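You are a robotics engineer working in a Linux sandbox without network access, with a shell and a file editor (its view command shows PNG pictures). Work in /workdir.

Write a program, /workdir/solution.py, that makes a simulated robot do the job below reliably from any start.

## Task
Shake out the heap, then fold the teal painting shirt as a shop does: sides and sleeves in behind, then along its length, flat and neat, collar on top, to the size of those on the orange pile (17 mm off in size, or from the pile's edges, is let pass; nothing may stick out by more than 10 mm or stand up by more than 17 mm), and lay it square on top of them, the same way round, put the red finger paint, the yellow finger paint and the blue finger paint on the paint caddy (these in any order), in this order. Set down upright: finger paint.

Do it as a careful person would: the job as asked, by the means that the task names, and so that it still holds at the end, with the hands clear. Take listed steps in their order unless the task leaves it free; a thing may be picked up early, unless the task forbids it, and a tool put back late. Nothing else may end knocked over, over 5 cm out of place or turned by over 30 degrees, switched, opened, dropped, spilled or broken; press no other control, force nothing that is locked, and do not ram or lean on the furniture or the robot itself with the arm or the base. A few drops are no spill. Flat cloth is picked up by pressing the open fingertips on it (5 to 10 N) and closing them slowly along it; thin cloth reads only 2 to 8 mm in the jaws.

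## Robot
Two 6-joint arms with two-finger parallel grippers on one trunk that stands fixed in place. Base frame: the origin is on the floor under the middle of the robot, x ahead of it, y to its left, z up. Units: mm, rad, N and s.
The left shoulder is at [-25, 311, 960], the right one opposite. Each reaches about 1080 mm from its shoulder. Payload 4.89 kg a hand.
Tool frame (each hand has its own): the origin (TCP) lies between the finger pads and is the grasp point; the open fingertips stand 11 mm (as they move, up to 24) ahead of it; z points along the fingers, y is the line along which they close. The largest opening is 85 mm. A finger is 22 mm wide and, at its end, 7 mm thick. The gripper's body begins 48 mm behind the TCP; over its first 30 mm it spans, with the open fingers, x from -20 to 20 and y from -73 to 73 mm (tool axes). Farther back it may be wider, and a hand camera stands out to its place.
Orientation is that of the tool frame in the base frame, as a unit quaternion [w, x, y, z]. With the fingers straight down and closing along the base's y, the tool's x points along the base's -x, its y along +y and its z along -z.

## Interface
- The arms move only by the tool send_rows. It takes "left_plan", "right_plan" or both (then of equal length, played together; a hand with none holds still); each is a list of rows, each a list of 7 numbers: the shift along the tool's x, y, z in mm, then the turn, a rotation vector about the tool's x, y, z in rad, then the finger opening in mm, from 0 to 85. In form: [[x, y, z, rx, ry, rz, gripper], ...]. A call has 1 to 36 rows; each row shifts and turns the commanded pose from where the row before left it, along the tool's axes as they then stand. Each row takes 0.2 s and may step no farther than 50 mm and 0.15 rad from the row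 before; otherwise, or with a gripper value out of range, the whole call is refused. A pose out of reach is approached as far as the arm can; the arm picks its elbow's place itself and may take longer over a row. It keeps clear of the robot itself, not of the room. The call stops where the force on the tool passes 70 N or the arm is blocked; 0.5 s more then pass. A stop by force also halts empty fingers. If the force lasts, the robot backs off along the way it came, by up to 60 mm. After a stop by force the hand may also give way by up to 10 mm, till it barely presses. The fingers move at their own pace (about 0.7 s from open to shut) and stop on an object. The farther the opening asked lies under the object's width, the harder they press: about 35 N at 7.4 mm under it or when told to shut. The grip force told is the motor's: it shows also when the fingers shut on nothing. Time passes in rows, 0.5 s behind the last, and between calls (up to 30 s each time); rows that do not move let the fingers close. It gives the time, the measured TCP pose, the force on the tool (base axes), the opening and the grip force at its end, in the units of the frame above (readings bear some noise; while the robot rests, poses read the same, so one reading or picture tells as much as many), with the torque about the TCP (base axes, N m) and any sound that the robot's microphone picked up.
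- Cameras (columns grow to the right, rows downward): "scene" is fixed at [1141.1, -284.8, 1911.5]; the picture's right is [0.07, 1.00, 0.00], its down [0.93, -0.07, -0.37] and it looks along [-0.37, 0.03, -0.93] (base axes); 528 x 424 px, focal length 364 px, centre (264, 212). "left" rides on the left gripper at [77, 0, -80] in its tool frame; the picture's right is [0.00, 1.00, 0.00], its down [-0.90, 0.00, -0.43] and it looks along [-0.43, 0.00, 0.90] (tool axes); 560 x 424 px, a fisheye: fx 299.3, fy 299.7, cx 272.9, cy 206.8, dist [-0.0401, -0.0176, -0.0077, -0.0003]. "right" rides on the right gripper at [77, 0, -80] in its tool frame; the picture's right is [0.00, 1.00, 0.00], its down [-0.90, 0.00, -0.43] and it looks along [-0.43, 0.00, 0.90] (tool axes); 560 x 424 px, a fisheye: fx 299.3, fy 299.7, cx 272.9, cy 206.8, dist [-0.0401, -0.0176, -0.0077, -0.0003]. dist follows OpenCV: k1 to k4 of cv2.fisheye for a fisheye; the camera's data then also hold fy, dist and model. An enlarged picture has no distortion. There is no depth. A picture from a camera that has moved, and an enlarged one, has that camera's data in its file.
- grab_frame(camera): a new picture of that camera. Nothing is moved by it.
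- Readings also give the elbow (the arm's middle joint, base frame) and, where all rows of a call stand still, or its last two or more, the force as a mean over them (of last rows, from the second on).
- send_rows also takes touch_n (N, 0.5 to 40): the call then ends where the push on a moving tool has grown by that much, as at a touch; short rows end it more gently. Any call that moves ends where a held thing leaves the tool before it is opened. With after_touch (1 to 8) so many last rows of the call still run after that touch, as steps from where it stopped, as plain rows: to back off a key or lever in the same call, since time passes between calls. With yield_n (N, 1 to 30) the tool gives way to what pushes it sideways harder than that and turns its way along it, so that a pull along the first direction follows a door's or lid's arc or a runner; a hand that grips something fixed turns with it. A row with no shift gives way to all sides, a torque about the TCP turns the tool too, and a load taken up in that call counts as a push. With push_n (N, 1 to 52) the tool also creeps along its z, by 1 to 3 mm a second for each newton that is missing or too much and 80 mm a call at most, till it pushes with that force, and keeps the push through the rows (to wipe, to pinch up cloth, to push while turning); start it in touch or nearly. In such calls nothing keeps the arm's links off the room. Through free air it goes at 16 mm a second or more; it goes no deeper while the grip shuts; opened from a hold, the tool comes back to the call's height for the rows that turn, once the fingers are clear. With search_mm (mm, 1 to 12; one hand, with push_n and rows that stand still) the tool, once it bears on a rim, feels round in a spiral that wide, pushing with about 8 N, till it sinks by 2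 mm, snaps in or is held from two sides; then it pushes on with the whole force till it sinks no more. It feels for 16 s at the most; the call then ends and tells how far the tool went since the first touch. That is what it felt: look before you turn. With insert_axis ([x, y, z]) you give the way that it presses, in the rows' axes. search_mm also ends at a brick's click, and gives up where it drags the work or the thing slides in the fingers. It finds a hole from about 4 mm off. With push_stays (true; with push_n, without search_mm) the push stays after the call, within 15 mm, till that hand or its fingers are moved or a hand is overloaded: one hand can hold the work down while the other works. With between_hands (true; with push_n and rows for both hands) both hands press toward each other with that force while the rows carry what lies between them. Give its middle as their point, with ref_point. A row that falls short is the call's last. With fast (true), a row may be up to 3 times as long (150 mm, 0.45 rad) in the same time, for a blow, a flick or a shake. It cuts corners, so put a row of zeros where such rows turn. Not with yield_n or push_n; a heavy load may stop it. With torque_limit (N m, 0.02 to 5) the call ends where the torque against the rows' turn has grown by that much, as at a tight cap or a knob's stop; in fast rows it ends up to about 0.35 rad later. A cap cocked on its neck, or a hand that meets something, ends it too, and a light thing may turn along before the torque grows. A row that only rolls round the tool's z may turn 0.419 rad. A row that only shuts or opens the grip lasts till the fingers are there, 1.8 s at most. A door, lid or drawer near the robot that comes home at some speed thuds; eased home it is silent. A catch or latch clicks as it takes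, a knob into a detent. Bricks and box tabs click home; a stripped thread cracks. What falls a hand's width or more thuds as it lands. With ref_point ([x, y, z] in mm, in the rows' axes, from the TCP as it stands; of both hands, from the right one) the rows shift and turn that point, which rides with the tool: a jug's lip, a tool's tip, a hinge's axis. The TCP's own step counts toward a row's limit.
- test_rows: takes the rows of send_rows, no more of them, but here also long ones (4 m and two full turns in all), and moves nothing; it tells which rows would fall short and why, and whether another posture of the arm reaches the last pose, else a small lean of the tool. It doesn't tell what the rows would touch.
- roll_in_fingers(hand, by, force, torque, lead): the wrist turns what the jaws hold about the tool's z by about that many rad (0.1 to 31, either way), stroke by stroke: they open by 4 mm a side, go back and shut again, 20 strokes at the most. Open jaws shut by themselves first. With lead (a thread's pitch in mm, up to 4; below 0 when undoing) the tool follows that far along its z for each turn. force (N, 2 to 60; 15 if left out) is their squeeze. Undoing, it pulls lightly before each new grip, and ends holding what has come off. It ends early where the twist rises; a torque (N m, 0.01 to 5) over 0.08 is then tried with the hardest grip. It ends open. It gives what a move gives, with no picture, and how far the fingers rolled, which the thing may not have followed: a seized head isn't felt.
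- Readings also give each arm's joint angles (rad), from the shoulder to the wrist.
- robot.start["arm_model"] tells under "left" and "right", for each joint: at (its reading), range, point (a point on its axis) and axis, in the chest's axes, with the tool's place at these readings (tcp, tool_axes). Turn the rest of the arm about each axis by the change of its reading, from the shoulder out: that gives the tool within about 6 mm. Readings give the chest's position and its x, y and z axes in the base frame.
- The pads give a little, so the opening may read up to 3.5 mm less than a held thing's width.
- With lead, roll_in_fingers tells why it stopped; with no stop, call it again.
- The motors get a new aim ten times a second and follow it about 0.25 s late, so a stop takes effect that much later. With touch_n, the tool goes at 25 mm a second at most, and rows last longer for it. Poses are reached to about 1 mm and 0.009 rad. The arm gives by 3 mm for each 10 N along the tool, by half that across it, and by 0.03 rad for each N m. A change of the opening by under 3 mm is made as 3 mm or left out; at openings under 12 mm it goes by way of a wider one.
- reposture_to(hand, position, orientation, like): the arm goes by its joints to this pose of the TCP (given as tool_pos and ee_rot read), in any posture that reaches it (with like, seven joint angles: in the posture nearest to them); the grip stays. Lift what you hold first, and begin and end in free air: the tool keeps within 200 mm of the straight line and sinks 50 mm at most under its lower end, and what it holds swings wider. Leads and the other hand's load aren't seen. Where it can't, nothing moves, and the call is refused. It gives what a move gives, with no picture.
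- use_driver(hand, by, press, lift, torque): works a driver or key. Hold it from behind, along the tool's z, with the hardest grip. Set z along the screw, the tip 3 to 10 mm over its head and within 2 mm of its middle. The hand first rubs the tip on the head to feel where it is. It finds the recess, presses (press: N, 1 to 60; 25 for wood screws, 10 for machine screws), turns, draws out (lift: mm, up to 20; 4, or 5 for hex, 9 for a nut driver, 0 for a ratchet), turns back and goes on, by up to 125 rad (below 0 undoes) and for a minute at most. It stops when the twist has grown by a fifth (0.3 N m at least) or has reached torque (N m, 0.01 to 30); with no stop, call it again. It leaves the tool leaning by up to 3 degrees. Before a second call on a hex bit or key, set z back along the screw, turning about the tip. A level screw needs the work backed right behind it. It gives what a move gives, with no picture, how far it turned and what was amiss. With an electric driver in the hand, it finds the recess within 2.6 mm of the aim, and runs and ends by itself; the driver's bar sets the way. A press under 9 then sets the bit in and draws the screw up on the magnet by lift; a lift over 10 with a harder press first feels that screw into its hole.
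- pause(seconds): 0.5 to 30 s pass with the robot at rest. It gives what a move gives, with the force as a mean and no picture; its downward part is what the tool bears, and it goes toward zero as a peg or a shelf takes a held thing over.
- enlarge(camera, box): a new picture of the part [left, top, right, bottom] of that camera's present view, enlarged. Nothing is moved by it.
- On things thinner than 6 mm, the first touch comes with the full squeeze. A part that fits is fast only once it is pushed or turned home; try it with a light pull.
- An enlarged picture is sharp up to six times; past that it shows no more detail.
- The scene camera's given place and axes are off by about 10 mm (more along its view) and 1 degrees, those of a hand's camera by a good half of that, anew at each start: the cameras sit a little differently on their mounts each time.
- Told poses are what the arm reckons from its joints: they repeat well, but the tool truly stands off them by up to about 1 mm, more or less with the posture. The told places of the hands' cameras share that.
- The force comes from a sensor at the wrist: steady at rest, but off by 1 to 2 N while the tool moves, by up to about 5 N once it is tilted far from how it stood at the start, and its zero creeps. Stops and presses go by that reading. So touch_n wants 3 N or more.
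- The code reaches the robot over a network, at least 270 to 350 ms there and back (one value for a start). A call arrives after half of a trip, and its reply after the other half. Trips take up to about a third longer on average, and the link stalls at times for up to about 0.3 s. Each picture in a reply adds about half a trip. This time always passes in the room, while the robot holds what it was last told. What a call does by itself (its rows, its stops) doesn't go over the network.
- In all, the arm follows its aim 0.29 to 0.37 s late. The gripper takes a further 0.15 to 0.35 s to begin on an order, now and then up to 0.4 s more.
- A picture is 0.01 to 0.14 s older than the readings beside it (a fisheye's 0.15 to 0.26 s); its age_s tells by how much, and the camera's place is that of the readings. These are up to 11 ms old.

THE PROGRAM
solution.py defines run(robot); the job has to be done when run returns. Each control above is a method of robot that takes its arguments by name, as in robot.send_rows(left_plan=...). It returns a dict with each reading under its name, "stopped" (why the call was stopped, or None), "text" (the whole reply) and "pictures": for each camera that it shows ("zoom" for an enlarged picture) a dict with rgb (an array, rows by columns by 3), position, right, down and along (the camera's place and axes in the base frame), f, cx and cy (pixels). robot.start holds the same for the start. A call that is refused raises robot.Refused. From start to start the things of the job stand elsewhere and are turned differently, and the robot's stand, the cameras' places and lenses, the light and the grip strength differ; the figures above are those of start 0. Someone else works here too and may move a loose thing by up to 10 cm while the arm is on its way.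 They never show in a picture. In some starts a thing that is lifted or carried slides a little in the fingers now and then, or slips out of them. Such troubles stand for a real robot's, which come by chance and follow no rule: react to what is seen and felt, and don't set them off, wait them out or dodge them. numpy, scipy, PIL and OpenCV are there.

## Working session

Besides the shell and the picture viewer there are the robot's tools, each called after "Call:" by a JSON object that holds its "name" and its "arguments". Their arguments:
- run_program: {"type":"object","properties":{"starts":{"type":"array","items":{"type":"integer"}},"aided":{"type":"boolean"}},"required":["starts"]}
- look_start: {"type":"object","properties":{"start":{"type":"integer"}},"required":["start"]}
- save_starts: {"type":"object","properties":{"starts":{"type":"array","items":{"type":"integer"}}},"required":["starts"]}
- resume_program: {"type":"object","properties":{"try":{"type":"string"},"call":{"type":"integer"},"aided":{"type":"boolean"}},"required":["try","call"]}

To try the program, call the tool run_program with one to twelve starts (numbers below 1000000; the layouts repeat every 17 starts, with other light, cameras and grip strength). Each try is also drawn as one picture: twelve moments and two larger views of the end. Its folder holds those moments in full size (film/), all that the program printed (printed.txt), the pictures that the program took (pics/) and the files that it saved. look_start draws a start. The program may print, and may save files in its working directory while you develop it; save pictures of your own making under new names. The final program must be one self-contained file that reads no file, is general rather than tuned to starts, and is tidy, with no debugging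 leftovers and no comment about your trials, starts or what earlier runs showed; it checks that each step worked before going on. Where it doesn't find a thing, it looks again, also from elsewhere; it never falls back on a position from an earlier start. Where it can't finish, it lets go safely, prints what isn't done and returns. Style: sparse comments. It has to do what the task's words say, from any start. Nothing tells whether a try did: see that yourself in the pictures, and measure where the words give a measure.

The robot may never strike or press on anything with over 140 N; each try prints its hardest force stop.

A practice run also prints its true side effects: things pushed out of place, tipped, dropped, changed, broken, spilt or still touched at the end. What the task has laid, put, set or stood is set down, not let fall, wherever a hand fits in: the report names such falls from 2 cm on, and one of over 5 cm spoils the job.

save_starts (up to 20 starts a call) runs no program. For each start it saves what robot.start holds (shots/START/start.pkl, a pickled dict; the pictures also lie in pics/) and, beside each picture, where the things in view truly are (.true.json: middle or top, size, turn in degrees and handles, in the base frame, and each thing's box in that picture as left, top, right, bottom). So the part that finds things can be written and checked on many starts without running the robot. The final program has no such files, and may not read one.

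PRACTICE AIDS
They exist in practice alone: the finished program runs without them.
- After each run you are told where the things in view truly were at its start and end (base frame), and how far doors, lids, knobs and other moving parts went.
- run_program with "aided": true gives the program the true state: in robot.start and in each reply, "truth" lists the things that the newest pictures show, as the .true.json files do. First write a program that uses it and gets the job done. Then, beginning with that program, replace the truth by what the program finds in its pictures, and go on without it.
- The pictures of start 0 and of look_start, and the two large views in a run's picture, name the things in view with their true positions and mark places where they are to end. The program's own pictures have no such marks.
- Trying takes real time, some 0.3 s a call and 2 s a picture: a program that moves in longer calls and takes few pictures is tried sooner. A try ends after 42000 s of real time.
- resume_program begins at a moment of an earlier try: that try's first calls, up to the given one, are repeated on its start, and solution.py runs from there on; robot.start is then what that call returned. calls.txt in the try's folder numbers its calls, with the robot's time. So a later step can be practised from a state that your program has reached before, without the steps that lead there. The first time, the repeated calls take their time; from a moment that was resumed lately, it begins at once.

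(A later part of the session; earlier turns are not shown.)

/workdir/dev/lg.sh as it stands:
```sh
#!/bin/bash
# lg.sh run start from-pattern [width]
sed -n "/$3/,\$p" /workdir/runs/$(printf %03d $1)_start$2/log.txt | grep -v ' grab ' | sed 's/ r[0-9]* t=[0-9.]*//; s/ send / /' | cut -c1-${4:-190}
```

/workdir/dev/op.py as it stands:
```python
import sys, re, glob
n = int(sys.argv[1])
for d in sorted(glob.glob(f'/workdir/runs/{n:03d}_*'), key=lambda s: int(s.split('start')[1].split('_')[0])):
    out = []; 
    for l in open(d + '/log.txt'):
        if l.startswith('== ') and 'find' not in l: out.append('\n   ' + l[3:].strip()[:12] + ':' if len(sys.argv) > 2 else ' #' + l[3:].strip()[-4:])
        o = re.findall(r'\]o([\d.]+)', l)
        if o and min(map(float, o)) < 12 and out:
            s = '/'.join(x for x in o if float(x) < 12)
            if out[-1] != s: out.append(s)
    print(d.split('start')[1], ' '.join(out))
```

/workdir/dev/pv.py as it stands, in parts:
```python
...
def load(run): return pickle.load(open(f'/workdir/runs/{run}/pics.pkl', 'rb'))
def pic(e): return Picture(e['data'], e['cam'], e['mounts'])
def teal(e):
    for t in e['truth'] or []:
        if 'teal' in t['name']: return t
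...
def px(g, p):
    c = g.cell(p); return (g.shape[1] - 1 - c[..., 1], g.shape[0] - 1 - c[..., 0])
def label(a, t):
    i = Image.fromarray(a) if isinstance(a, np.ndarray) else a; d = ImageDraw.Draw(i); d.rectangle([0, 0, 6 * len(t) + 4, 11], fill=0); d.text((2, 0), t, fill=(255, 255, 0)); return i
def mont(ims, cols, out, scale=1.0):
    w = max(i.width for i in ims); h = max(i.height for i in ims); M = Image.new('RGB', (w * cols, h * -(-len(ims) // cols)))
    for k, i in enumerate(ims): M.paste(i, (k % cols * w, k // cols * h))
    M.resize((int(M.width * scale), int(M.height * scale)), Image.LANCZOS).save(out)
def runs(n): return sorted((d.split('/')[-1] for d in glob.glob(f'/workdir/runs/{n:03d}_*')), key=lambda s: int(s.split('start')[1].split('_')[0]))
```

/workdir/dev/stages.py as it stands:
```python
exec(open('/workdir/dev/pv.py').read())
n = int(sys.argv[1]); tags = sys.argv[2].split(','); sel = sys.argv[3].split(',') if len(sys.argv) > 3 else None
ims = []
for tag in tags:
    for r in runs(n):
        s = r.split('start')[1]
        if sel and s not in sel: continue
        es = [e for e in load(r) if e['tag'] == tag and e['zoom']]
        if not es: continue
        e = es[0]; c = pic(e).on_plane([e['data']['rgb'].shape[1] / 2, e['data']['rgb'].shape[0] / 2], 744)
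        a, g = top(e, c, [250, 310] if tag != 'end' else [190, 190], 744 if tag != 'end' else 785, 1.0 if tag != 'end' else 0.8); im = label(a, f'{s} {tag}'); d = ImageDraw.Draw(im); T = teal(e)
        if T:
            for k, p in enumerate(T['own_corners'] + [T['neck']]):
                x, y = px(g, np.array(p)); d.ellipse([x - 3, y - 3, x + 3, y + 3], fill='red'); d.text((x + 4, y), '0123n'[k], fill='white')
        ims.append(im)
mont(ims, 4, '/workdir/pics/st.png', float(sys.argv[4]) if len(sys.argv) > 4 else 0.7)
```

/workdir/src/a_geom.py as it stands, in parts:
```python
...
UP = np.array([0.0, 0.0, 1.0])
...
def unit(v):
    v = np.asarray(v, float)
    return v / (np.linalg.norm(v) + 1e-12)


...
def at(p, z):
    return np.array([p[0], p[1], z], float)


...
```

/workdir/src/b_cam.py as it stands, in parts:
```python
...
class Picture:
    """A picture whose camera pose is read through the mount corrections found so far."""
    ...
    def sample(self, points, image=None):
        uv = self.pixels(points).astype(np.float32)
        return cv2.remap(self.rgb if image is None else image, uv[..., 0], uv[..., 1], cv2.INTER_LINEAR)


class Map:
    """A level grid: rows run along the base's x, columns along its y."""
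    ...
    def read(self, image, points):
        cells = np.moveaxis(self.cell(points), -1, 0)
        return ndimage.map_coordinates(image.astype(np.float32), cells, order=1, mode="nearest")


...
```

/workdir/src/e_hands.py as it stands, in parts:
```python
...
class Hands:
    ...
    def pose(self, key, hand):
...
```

```bash
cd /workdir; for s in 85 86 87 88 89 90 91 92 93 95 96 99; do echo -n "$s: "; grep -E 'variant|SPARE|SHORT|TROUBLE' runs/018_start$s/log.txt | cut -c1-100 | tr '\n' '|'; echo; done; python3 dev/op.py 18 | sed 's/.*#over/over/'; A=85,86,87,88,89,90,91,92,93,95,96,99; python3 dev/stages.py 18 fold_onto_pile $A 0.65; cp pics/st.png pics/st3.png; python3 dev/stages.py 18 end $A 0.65
```

```text
85: variant 0 comb 25 rev 180 so 40 fold 44 10 arc False|
86: variant 1 comb 0 rev 180 so 30 fold 56 10 arc True|
87: variant 2 comb 25 rev 195 so 30 fold 50 13 arc True|
88: variant 3 comb 0 rev 195 so 40 fold 44 10 arc False|   SPARE turn_over left 6 / 8 0 [752, -225, 848] [ 0.57  1.43  0.    0.    1.52  1.42 -1.02] 0|   SHORT fold_sides [[591, -613, 1130]]|
89: variant 4 comb 25 rev 180 so 30 fold 56 10 arc True|   SHORT fold_sides [[542, -322, 1130]]|
90: variant 5 comb 0 rev 180 so 30 fold 50 13 arc False|
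91: variant 6 comb 25 rev 195 so 40 fold 44 10 arc False|
92: variant 7 comb 0 rev 195 so 30 fold 56 10 arc True|   SHORT fold_sides [[590, -339, 1130]]|
93: variant 8 comb 25 rev 180 so 30 fold 50 13 arc False|   SHORT fold_sides [[540, -529, 1131]]|
95: variant 9 comb 0 rev 180 so 40 fold 44 10 arc True|   SHORT fold_sides [[592, -395, 1130]]|
96: variant 10 comb 25 rev 195 so 30 fold 56 10 arc True|   SHORT fold_sides [[541, -564, 1131]]|
99: variant 11 comb 0 rev 195 so 30 fold 50 13 arc False|   SHORT fold_sides [[543, -427, 1130]]|
over 4.5/4.5 3.8/3.8  #ides 2.8/4.5 3.1 2.8/3.5 3.5 2.8/3.1  #pile 3.5/3.1 4.9/3.8 3.1 3.8/3.1 3.8/2.8
over 4.8/4.5 3.8/3.8  #ides 3.8/3.2 3.5/2.9 2.9 3.5/2.9  #pile 5.1/6.4 4.8/5.1
over 4.0/4.0  #ides 3.6/3.6 3.6/3.2 3.2 3.2/3.2  #pile 6.4/6.0 4.8/4.8
over 3.7/3.7 3.2/3.7  #ides 3.2/6.4 2.8/4.4 4.4 2.8/3.9  #pile 4.8/3.7 5.3 3.2/3.9 2.8/3.9
over 4.8/4.4 4.1/4.4  #ides 4.1/4.1 3.3/3.7 3.7 3.3/3.7  #pile 6.7/6.7 6.3/6.3
over 3.6/4.8 3.2/4.4  #ides 3.6/4.4 3.2/3.6 3.6 3.2/3.6  #pile 3.6/4.8 3.6 3.6/4.4
over 5.2/5.2 4.0/4.4  #ides 3.2/4.8 3.2/4.0 4.0 3.2/4.0  #pile 4.0/6.4 4.4 4.0 3.6/5.2 3.2/4.8
over 6.5/4.8 3.6/4.3  #ides 4.3/4.0 4.0/3.6 3.6 4.0/3.6  #pile 6.8/7.6 6.5/6.8 6.0/6.8
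over 5.7/4.8 3.3/3.9  #ides 3.6/3.6 3.3/3.3 3.3 3.3/3.3  #pile 6.9/5.1 5.1/4.8 5.1/4.5
over 5.7/4.5 3.3/4.5  #ides 4.5/6.0 3.9/4.5 4.5 3.9/4.5  #pile 4.8/6.3 4.5/4.8
over 4.0/3.6  #ides 2.4/3.6 2.4 2.4/3.2 3.2 2.4/2.8  #pile 6.0/6.4 4.8/6.0
over 3.7/4.8 3.3/4.4  #ides 3.3/4.1 3.3/3.7 3.7 3.0/3.3  #pile 6.3/5.9 5.9/5.2 5.2/4.8
```

View /workdir/pics/st3.png

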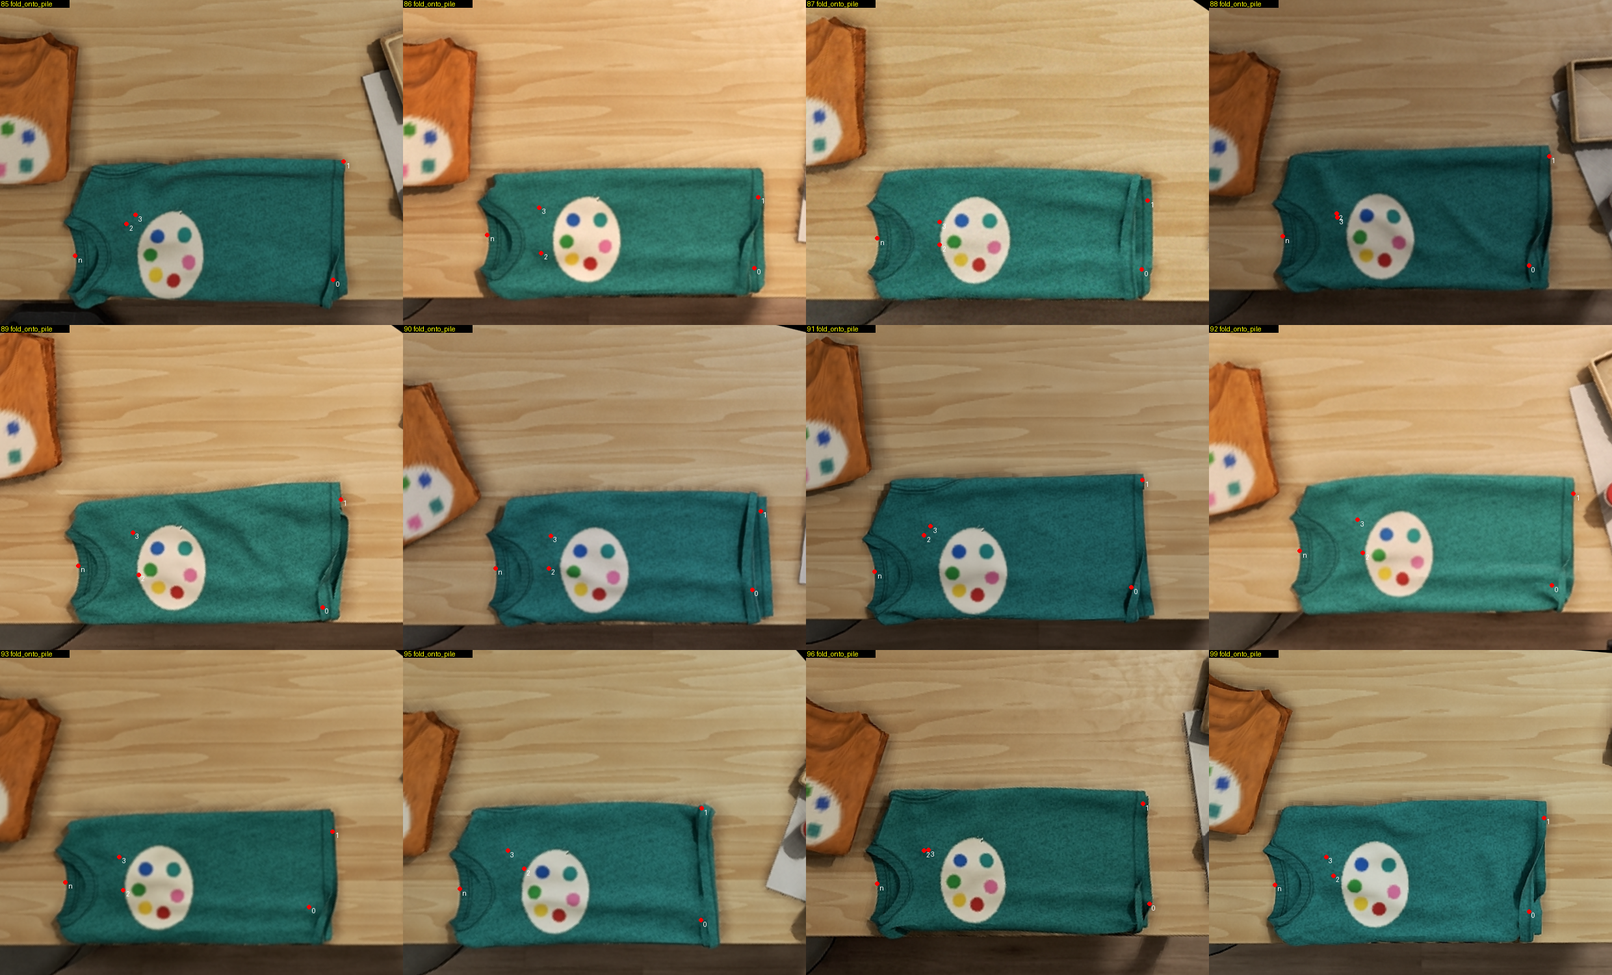

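View /workdir/pics/st.png

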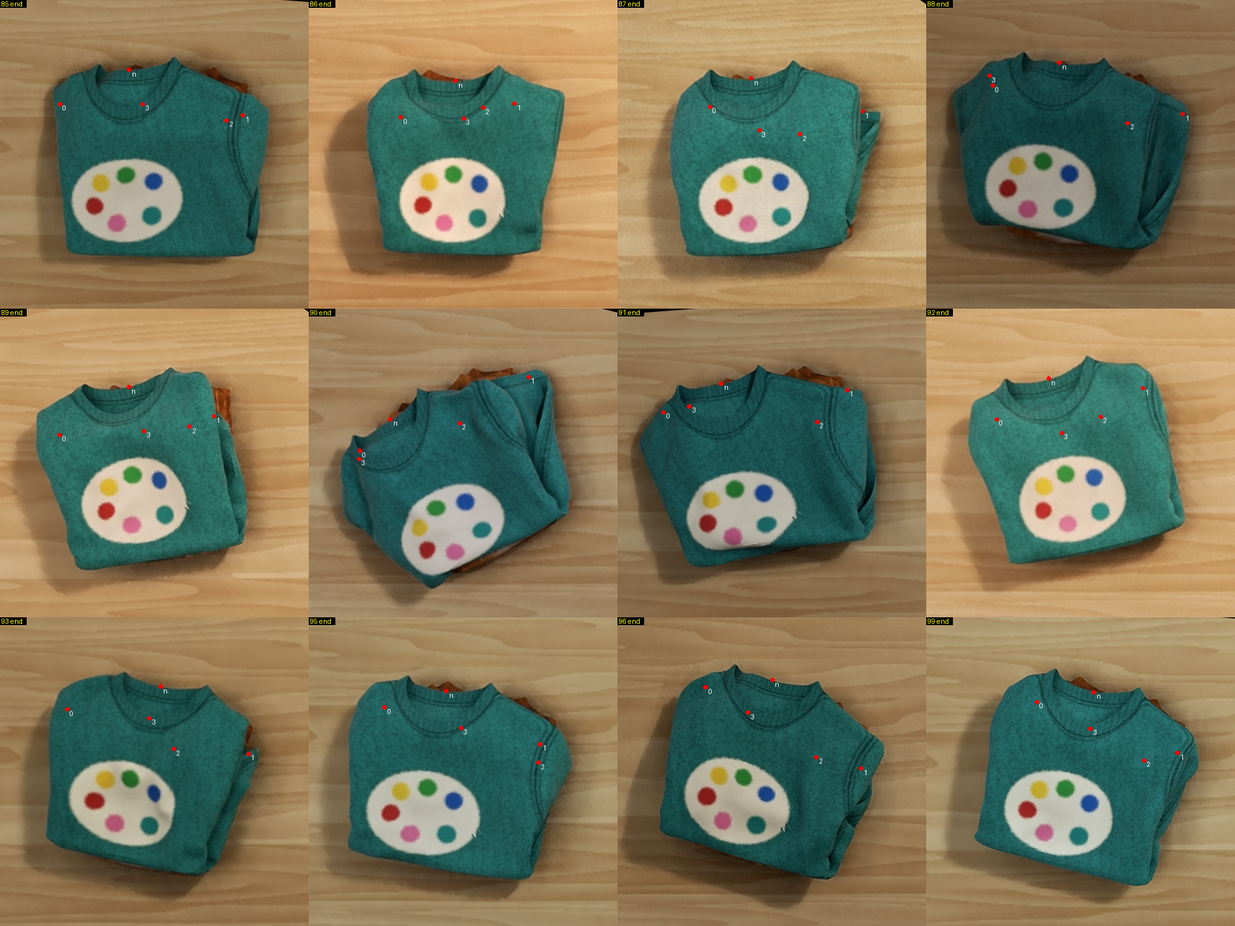

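```bash
cd /workdir && cat > dev/side.py <<'E'
exec(open('/workdir/dev/pv.py').read())
ims = []; sel = sys.argv[2].split(',') if len(sys.argv) > 2 else None
for r in runs(int(sys.argv[1])):
    if sel and r.split('start')[1] not in sel: continue
    es = [e for e in load(r) if e['tag'] == 'end' and e['cam'] == 'right']
    if not es: continue
    e = es[-1]; p = pic(e); T = teal(e) or teal(load(r)[-2]); P = [t for x in load(r) for t in (x['truth'] or []) if 'folded' in t['name'] and t['centre'][2] > 765][-1]
    c = np.array(P['centre']); o = p.pose()[0]; a = np.cross(unit(at(c - o, 0)), UP)
    sheet = at(c, 0) + np.arange(860, 700, -.8)[:, None, None] * UP + np.arange(-200, 200, .8)[:, None] * a
    im = label(np.clip(p.sample(sheet) * 1.3, 0, 255).astype(np.uint8), f"{r[9:]} top {T['top_z']} cam z {o[2]:.0f}"); d = ImageDraw.Draw(im)
    for z in (780, 800, 820): d.line([0, (860 - z) / .8, 40, (860 - z) / .8], fill='red'); d.line([460, (860 - z) / .8, 500, (860 - z) / .8], fill='red')
    ims.append(im)
mont(ims, 3, '/workdir/pics/st.png', 0.9)
E
python3 dev/side.py 18; for s in 86 89 92 99; do dev/lg.sh 18 $s "== fold_sides" | grep -v spots | cut -c1-170; done
```

```text
== fold_sides
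49 |l[718,-175,803]F[0,0,-1]o30.1|r[966,-176,804]F[0,-1,0]o30.4
50 |l[718,-175,768]F[-1,0,8]o30.1|r[966,-176,768]F[-1,-1,7]o30.4 T[967,-233,760][984,73,755][777,130,748][775,-291,741][689,-83,744] 0.68 771
51 |l[718,-175,768]F[-1,1,8]o30.1|r[966,-176,767]F[-1,-1,10]o30.4
52 |l[719,-175,769]F[1,2,9]o3.8|r[966,-176,768]F[0,1,10]o3.2 T[965,-212,762][993,59,755][777,131,748][774,-291,741][686,-96,742] 0.68 771
53 |l[588,54,1129]F[0,0,-1]o3.5|r[590,-272,1130]F[0,0,0]o2.9 T[554,-279,1078][635,-288,863][617,29,787][563,37,972][589,98,1023] 0.21 1117
54 |r[590,-324,1131]F[0,1,0]o2.9 T[556,-324,1070][629,-326,864][619,0,792][566,3,975][589,85,1020] 0.15 1117
56 |l[642,54,774]F[1,0,-2]o3.5|r[643,-321,774]F[2,-2,0]o2.9 T[697,-333,741][798,-333,742][712,1,741][783,4,745][745,84,742] 0.55 768
57 |l[538,229,960]F[0,0,0]o13.4|r[569,-383,961]F[0,0,0]o13.4 T[686,-328,742][795,-334,742][709,0,741][779,3,745][737,83,742] 0.55 766
== fold_onto_pile
59 |l[656,-137,805]F[0,0,0]o56.0|r[822,-135,806]F[-1,1,1]o56.3
60 |l[657,-137,764]F[-1,0,6]o56.3|r[821,-135,765]F[-1,0,7]o56.3 T[686,-327,742][795,-333,742][709,-2,741][779,2,745][736,81,742] 0.55 766
61 |l[657,-137,763]F[-2,1,9]o56.3|r[822,-135,765]F[-2,0,9]o56.3
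62 |l[658,-138,767]F[2,0,9]o30.1|r[823,-135,769]F[-2,0,9]o30.1 T[691,-319,742][797,-320,742][709,-16,741][780,-11,745][737,66,742] 0.52 770
63 |l[657,-137,768]F[1,0,8]o5.1|r[823,-135,770]F[-1,0,10]o6.4 T[688,-313,742][799,-309,742][708,-23,741][778,-19,745][734,58,742] 0.49 771
64 |l[990,281,1024]F[1,0,-2]o4.8|r[988,117,1016]F[1,-2,1]o5.1 T[1007,267,822][1024,128,829][1020,168,855][1016,188,866][1041,194,820] 0.12 1026
66 |l[813,281,808]F[1,0,-3]o4.8|r[814,117,808]F[2,-3,0]o5.1 T[979,270,794][996,130,784][990,169,791][978,193,795][1024,203,783] 0.32 819
67 |l[538,229,961]F[0,1,0]o19.5|r[569,-382,960]F[0,0,0]o19.8 T[979,270,793][996,130,784][991,169,790][978,193,795][1024,203,783] 0.32 819
69 |r[901,47,842]F[0,4,4]o84.8
== fold_sides
47 |l[669,-182,801]F[0,0,1]o30.0|r[892,-198,801]F[0,-1,0]o30.3
48 |l[670,-183,766]F[-2,2,9]o30.3|r[892,-198,766]F[-2,-2,10]o30.7
49 |l[670,-183,766]F[-2,2,9]o30.3|r[892,-198,766]F[-2,-1,10]o30.3
50 |l[670,-183,766]F[-1,1,10]o4.1|r[893,-198,767]F[0,-1,10]o4.1 T[921,-254,749][928,40,755][743,111,752][688,-289,744][643,-106,742] 0.65 770
51 |l[541,54,1130]F[-1,-1,0]o3.3|r[540,-270,1129]F[0,0,0]o3.7 T[498,-284,1079][578,-291,864][561,-2,790][513,7,968][528,81,1028] 0.15 1118
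52 stopped in row 12 (right hand): the force on the tool changed by as mu|r[540,-302,1129]F[0,2,0]o3.7 T[494,-311,1086][584,-329,868][568,-31,796][519,-23,975][523,63,102
   SHORT fold_sides [[542, -322, 1130]]
54 |l[593,54,773]F[-1,-4,1]o3.3|r[594,-299,775]F[-1,2,-2]o3.7 T[621,-318,742][782,-345,742][670,-30,746][736,-24,745][690,65,742] 0.55 774
55 |l[490,205,961]F[0,0,0]o14.1|r[521,-405,960]F[0,0,0]o14.4 T[617,-319,742][783,-347,742][667,-36,744][732,-27,745][681,57,742] 0.55 769
== fold_onto_pile
57 |l[598,-165,803]F[-1,0,0]o55.5|r[780,-157,805]F[0,-1,1]o55.5
58 |l[603,-165,764]F[-2,1,6]o55.9|r[778,-157,765]F[-1,-1,9]o56.2 T[617,-319,742][783,-347,742][667,-36,743][732,-27,745][680,57,742] 0.56 769
59 |l[603,-165,764]F[-1,1,8]o55.9|r[778,-157,765]F[-1,-1,9]o56.2
60 |l[603,-166,767]F[1,-1,7]o29.6|r[780,-157,769]F[0,-3,9]o30.0 T[618,-309,742][786,-336,742][667,-48,743][732,-38,745][678,44,742] 0.53 770
61 |l[603,-166,768]F[-1,0,10]o6.7|r[780,-156,769]F[-1,-2,10]o6.7 T[618,-299,742][788,-326,742][667,-57,743][731,-47,745][677,34,742] 0.5 774
62 |l[983,282,1023]F[-2,-2,1]o6.3|r[1005,100,1015]F[-4,0,-2]o6.3 T[1025,293,854][1021,106,829][1018,134,868][1013,192,857][1054,197,817] 0.13 1024
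64 |l[803,257,809]F[-1,-2,1]o6.3|r[827,76,807]F[-3,0,-1]o6.3 T[967,289,793][992,100,790][975,130,799][971,185,799][1026,203,783] 0.33 822
65 |l[492,206,960]F[0,-1,1]o20.4|r[520,-404,961]F[0,0,0]o20.4 T[968,290,791][991,100,788][978,130,798][973,186,798][1027,205,783] 0.33 822
67 |r[894,30,841]F[-5,-2,0]o85.1
== fold_sides
48 |l[722,-172,804]F[0,1,0]o30.4|r[937,-180,802]F[0,0,0]o30.4
49 |l[722,-172,767]F[-1,1,7]o30.4|r[937,-180,766]F[-1,-1,7]o30.4 T[952,-249,755][967,64,764][781,133,743][756,-278,741][691,-79,742] 0.65 780
50 |l[722,-173,767]F[-2,1,9]o30.8|r[937,-180,766]F[-2,0,9]o30.4
51 |l[723,-172,768]F[0,1,10]o4.3|r[938,-180,766]F[2,0,10]o4.0 T[959,-237,751][998,46,762][782,133,744][752,-279,741][690,-89,742] 0.67 779
52 |l[589,38,1130]F[0,0,0]o4.0|r[590,-288,1131]F[0,0,0]o3.6 T[551,-319,1074][627,-318,870][614,-8,787][576,-12,971][596,72,1026] 0.13 1122
53 stopped in row 11 (right hand): the force on the tool changed by as mu|r[589,-319,1130]F[0,3,0]o3.6 T[551,-340,1066][607,-347,866][621,-29,794][573,-30,976][590,64,102
   SHORT fold_sides [[590, -339, 1130]]
55 |l[641,35,774]F[-2,-2,1]o4.0|r[645,-316,775]F[-1,3,0]o3.6 T[687,-336,743][826,-357,742][732,-32,741][788,-27,745][741,63,742] 0.57 774
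56 |l[538,222,960]F[0,0,0]o13.9|r[570,-387,961]F[0,0,0]o14.4 T[681,-322,742][822,-355,742][731,-31,741][782,-23,745][734,66,742] 0.59 769
== fold_onto_pile
58 |l[647,-156,804]F[0,0,0]o55.6|r[837,-154,806]F[0,-1,1]o55.9
59 |l[650,-155,764]F[-1,1,7]o55.9|r[836,-154,765]F[0,-1,5]o55.9 T[679,-321,742][822,-354,742][731,-31,741][782,-24,745][734,65,742] 0.6 769
60 |l[650,-155,764]F[-2,1,8]o56.4|r[836,-154,765]F[-1,-1,8]o56.4
61 |l[651,-154,767]F[1,-1,8]o30.8|r[838,-154,768]F[-1,-1,8]o30.8 T[676,-309,742][823,-342,742][730,-40,741][783,-34,745][734,53,742] 0.57 769
62 |l[650,-155,768]F[1,1,10]o6.8|r[838,-155,769]F[0,-2,10]o7.6 T[676,-295,742][826,-329,742][730,-48,741][783,-44,745][735,42,742] 0.53 773
63 |l[953,315,1022]F[-2,0,1]o6.5|r[993,128,1016]F[-2,1,0]o6.8 T[1002,313,846][1028,143,826][1008,187,865][995,236,867][1033,237,820] 0.13 1024
65 |l[772,272,808]F[-2,0,2]o6.0|r[815,86,809]F[-2,1,1]o6.8 T[952,303,796][989,124,786][954,175,799][935,223,788][1002,239,783] 0.34 814
66 |l[540,224,960]F[0,0,0]o19.9|r[569,-388,961]F[0,1,0]o19.6 T[952,303,794][990,123,785][955,175,798][935,223,787][1002,239,783] 0.34 814
68 |r[885,50,842]F[-1,-1,2]o85.2
== fold_sides
47 |l[664,-317,803]F[0,1,0]o30.3|r[886,-326,802]F[1,0,0]o30.3
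48 |l[664,-317,768]F[-1,2,10]o30.3|r[886,-326,766]F[-2,0,8]o30.7 T[905,-393,751][905,-77,748][717,-50,759][700,-422,741][643,-223,744] 0.62 778
49 |l[665,-317,768]F[-2,2,10]o3.3|r[887,-326,767]F[0,0,10]o4.1 T[905,-378,752][911,-90,747][713,-52,760][687,-416,741][641,-236,742] 0.61 777
50 |l[543,-51,1129]F[-1,-1,0]o3.3|r[543,-375,1131]F[1,0,-1]o3.7 T[505,-395,1071][574,-411,872][567,-99,796][522,-93,970][547,-14,1034] 0.14 1119
51 stopped in row 8 (right hand): the force on the tool changed by as muc|r[544,-394,1130]F[0,2,-1]o3.7 T[504,-411,1071][572,-421,871][565,-112,798][516,-106,978][545,-20
   SHORT fold_sides [[543, -427, 1130]]
53 |l[598,-53,773]F[0,0,2]o3.0|r[596,-391,774]F[1,1,-2]o3.3 T[646,-416,741][786,-437,742][701,-113,746][729,-101,747][690,-21,743] 0.58 774
54 |l[494,78,958]F[0,0,0]o13.7|r[521,-531,961]F[0,0,0]o14.1 T[642,-414,742][786,-437,742][697,-113,746][726,-102,746][683,-23,742] 0.6 769
== fold_onto_pile
56 |l[606,-242,803]F[0,0,0]o49.6|r[792,-234,806]F[0,0,0]o50.0
57 |l[607,-243,765]F[-2,0,8]o50.0|r[792,-235,767]F[-1,0,6]o50.3 T[641,-414,741][786,-437,742][697,-114,746][725,-102,746][682,-24,742] 0.6 769
58 |l[607,-243,765]F[-2,1,9]o50.3|r[792,-234,766]F[0,0,8]o50.3
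59 |l[607,-243,768]F[0,0,10]o30.0|r[793,-234,769]F[0,0,8]o30.3 T[639,-405,741][788,-427,742][697,-122,746][725,-111,747][681,-34,742] 0.57 770
60 |l[607,-243,768]F[0,-1,9]o6.3|r[794,-235,769]F[0,0,10]o5.9 T[639,-396,741][791,-415,742][697,-131,745][725,-120,747][681,-44,742] 0.54 771
61 |l[1016,133,1026]F[-1,0,0]o5.9|r[967,-50,1027]F[1,0,-1]o5.2 T[1037,113,830][964,-64,819][983,-9,867][1009,44,853][1035,43,811] 0.14 1025
63 |l[802,194,807]F[0,0,2]o5.2|r[752,9,808]F[2,0,-1]o4.8 T[978,128,808][916,-46,749][906,-4,791][945,62,793][991,59,784] 0.34 819
64 |l[492,81,961]F[0,0,1]o20.0|r[522,-532,960]F[1,1,0]o20.0 T[979,128,807][916,-45,748][907,-4,791][946,62,792][991,58,784] 0.34 818
66 |r[849,-78,843]F[1,0,-3]o85.1
```

View /workdir/pics/st.png

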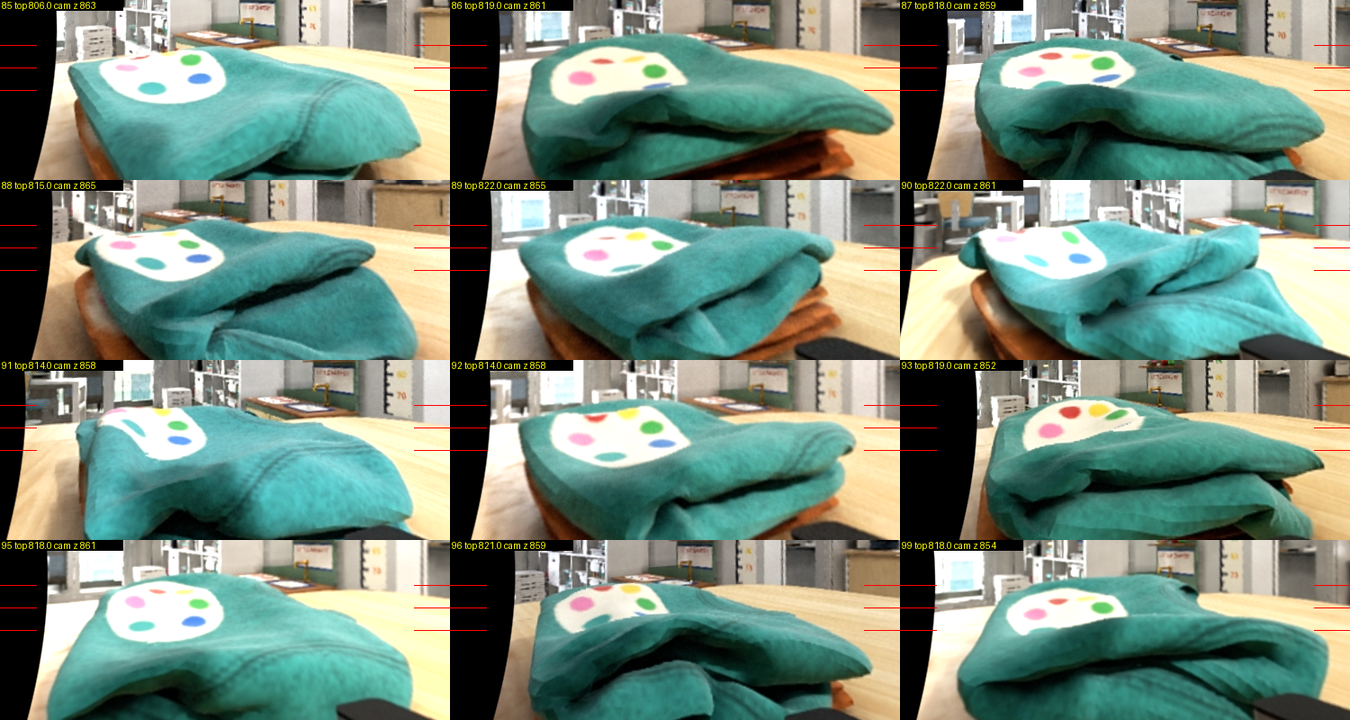

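```bash
cd /workdir
for s in 85 88 90 91 93 96 99; do echo -n "$s "; grep spots runs/018_start$s/log.txt | tail -2 | sed "s/[',]//g; s/spots//" | tr '\n' '|'; echo; done; for s in 85 91 99; do awk '{for(i=1;i<=NF;i++) if($i ~ /^r[0-9]+$/) t+=substr($i,2)} END{print t}' runs/018_start$s/log.txt; done
cat > /tmp/v.py <<'E'
exec(open('/workdir/dev/pv.py').read())
ims=[]
for L in (5,3,6,11,0,8,9,12,14,10):
    st = pickle.load(open(f'/workdir/shots/{L}/start.pkl','rb')); p = Picture(st['pictures']['scene'],'scene',{'scene':np.zeros(6)})
    g=Map([900,-50],[380,1050],740,3.0); im=label(p.sample(g.points)[::-1,::-1].copy(),str(L)); d=ImageDraw.Draw(im)
    for y in range(-800,1000,200):
        x,_=px(g,np.array([900,y])); d.line([x,235,x,253],fill='red'); d.text((x+2,240),str(y),fill='yellow')
    ims.append(im)
mont(ims,2,'/workdir/pics/st.png',0.9)
E
python3 /tmp/v.py
```

```text
85    (left [665 -418 744] az -19 tilt 45) (right [916 -415 744] az 1 tilt 5)|   (left [600 -349 744] az 0 tilt 25) (right [798 -349 744] az -200 tilt 0)|
88    (left [720 -374 744] az -15 tilt 45) (right [938 -369 744] az -5 tilt 5)|   (left [652 -430 744] az -25 tilt 40) (right [846 -429 744] az -205 tilt 0)|
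90    (left [664 -422 744] az -19 tilt 45) (right [910 -420 744] az 1 tilt 5)|   (left [610 -495 744] az -45 tilt 50) (right [782 -494 744] az -210 tilt 0)|
91    (left [660 -431 744] az -24 tilt 45) (right [916 -423 744] az 1 tilt 5)|   (left [599 -432 744] az -10 tilt 40) (right [798 -432 744] az -205 tilt 0)|
93    (left [673 -401 744] az -14 tilt 45) (right [902 -413 744] az -4 tilt 0)|   (left [606 -357 744] az 1 tilt 25) (right [781 -355 744] az -199 tilt 5)|
96    (left [664 -430 744] az -25 tilt 45) (right [897 -422 744] az 0 tilt 0)|   (left [609 -367 744] az 0 tilt 25) (right [808 -368 744] az -200 tilt 5)|
99    (left [667 -316 744] az -1 tilt 30) (right [887 -326 744] az -1 tilt 0)|   (left [607 -240 744] az 1 tilt 0) (right [799 -235 744] az -189 tilt 15)|
3860
4004
3282
```

View /workdir/pics/st.png

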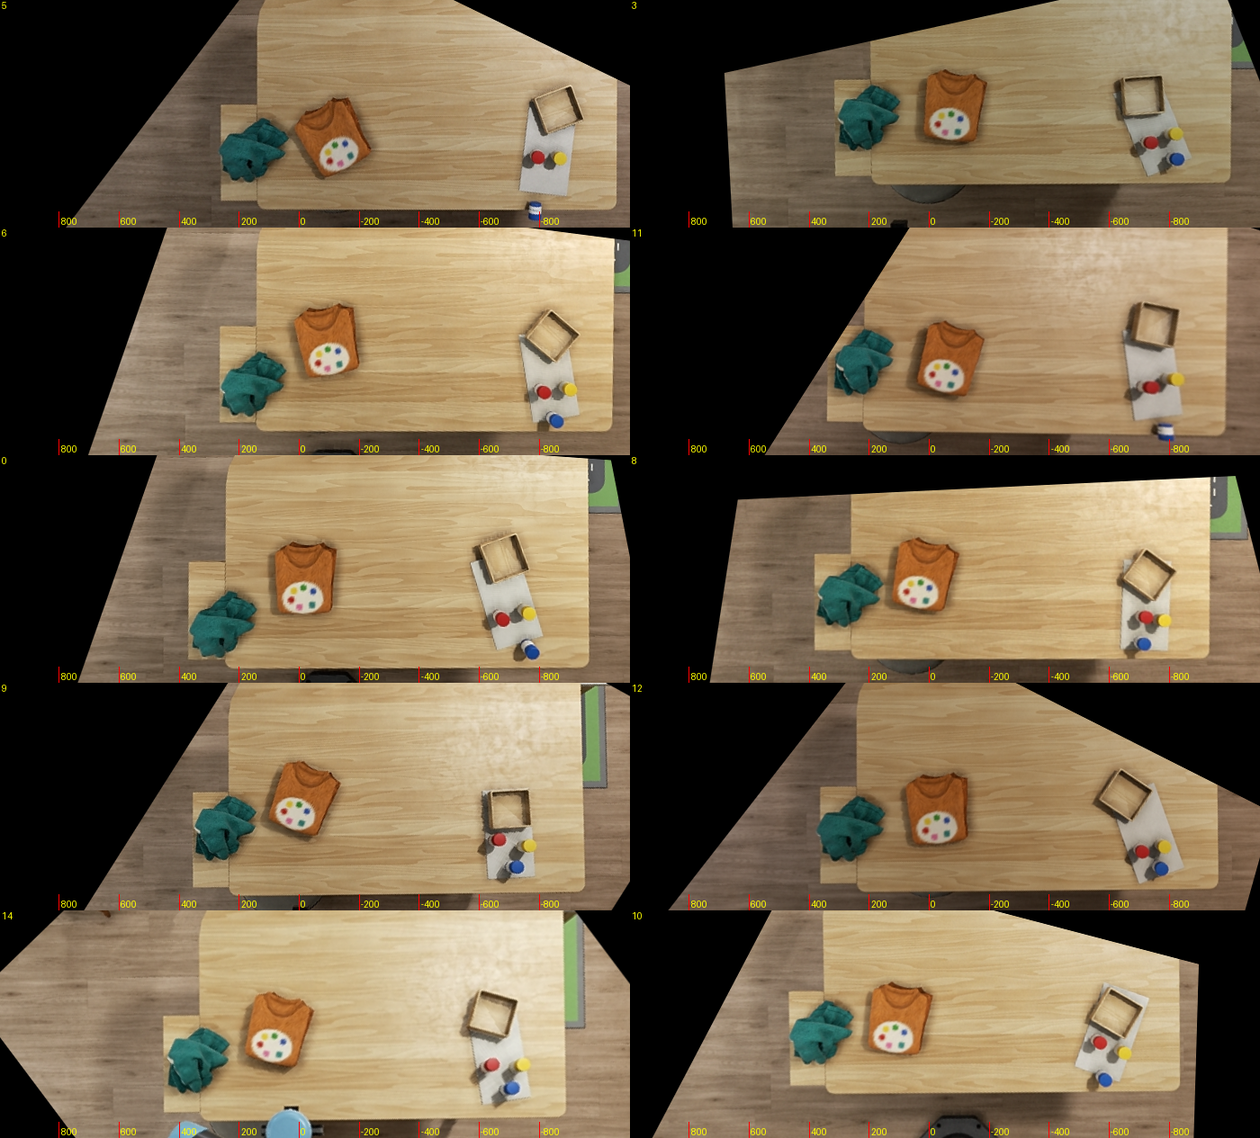

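```bash
cd /workdir && ls && ls src dev && wc -l src/*.py dev/*.py
```

```text
dev
pics
runs
shots
solution.py
src
start0
dev:
arms.py
dbg.py
dry.py
e1.py
e10.py
e11.py
e2.py
e3.py
e4.py
e5.py
e6.py
e7.py
e8.py
e9.py
hook.py
kin.py
lg.sh
lib0.py
mid.py
mk.sh
mont.py
mounts005.pkl
op.py
pf.py
pk.py
pv.py
room.py
side.py
stages.py
starts.py
sub.py
tcal.py
tcuff.py
top.py
tpile.py
tspots.py
x1.py
x2.py
x3.py
x4.py

src:
a_geom.py
b_cam.py
c_rig.py
d_find.py
e_hands.py
f_shirt.py
   138 src/a_geom.py
   172 src/b_cam.py
   132 src/c_rig.py
   161 src/d_find.py
   157 src/e_hands.py
   236 src/f_shirt.py
    16 dev/arms.py
    60 dev/dbg.py
    25 dev/dry.py
    14 dev/e1.py
    23 dev/e10.py
    20 dev/e11.py
    18 dev/e2.py
    40 dev/e3.py
    27 dev/e4.py
    20 dev/e5.py
    27 dev/e6.py
    60 dev/e7.py
     6 dev/e8.py
     6 dev/e9.py
    20 dev/hook.py
    18 dev/kin.py
   108 dev/lib0.py
    16 dev/mid.py
    10 dev/mont.py
    11 dev/op.py
    19 dev/pf.py
     9 dev/pk.py
    20 dev/pv.py
    14 dev/room.py
    13 dev/side.py
    16 dev/stages.py
     6 dev/starts.py
     7 dev/sub.py
    27 dev/tcal.py
     8 dev/tcuff.py
    18 dev/top.py
    22 dev/tpile.py
    18 dev/tspots.py
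    30 dev/x1.py
    34 dev/x2.py
    60 dev/x3.py
    93 dev/x4.py
  1955 total
```

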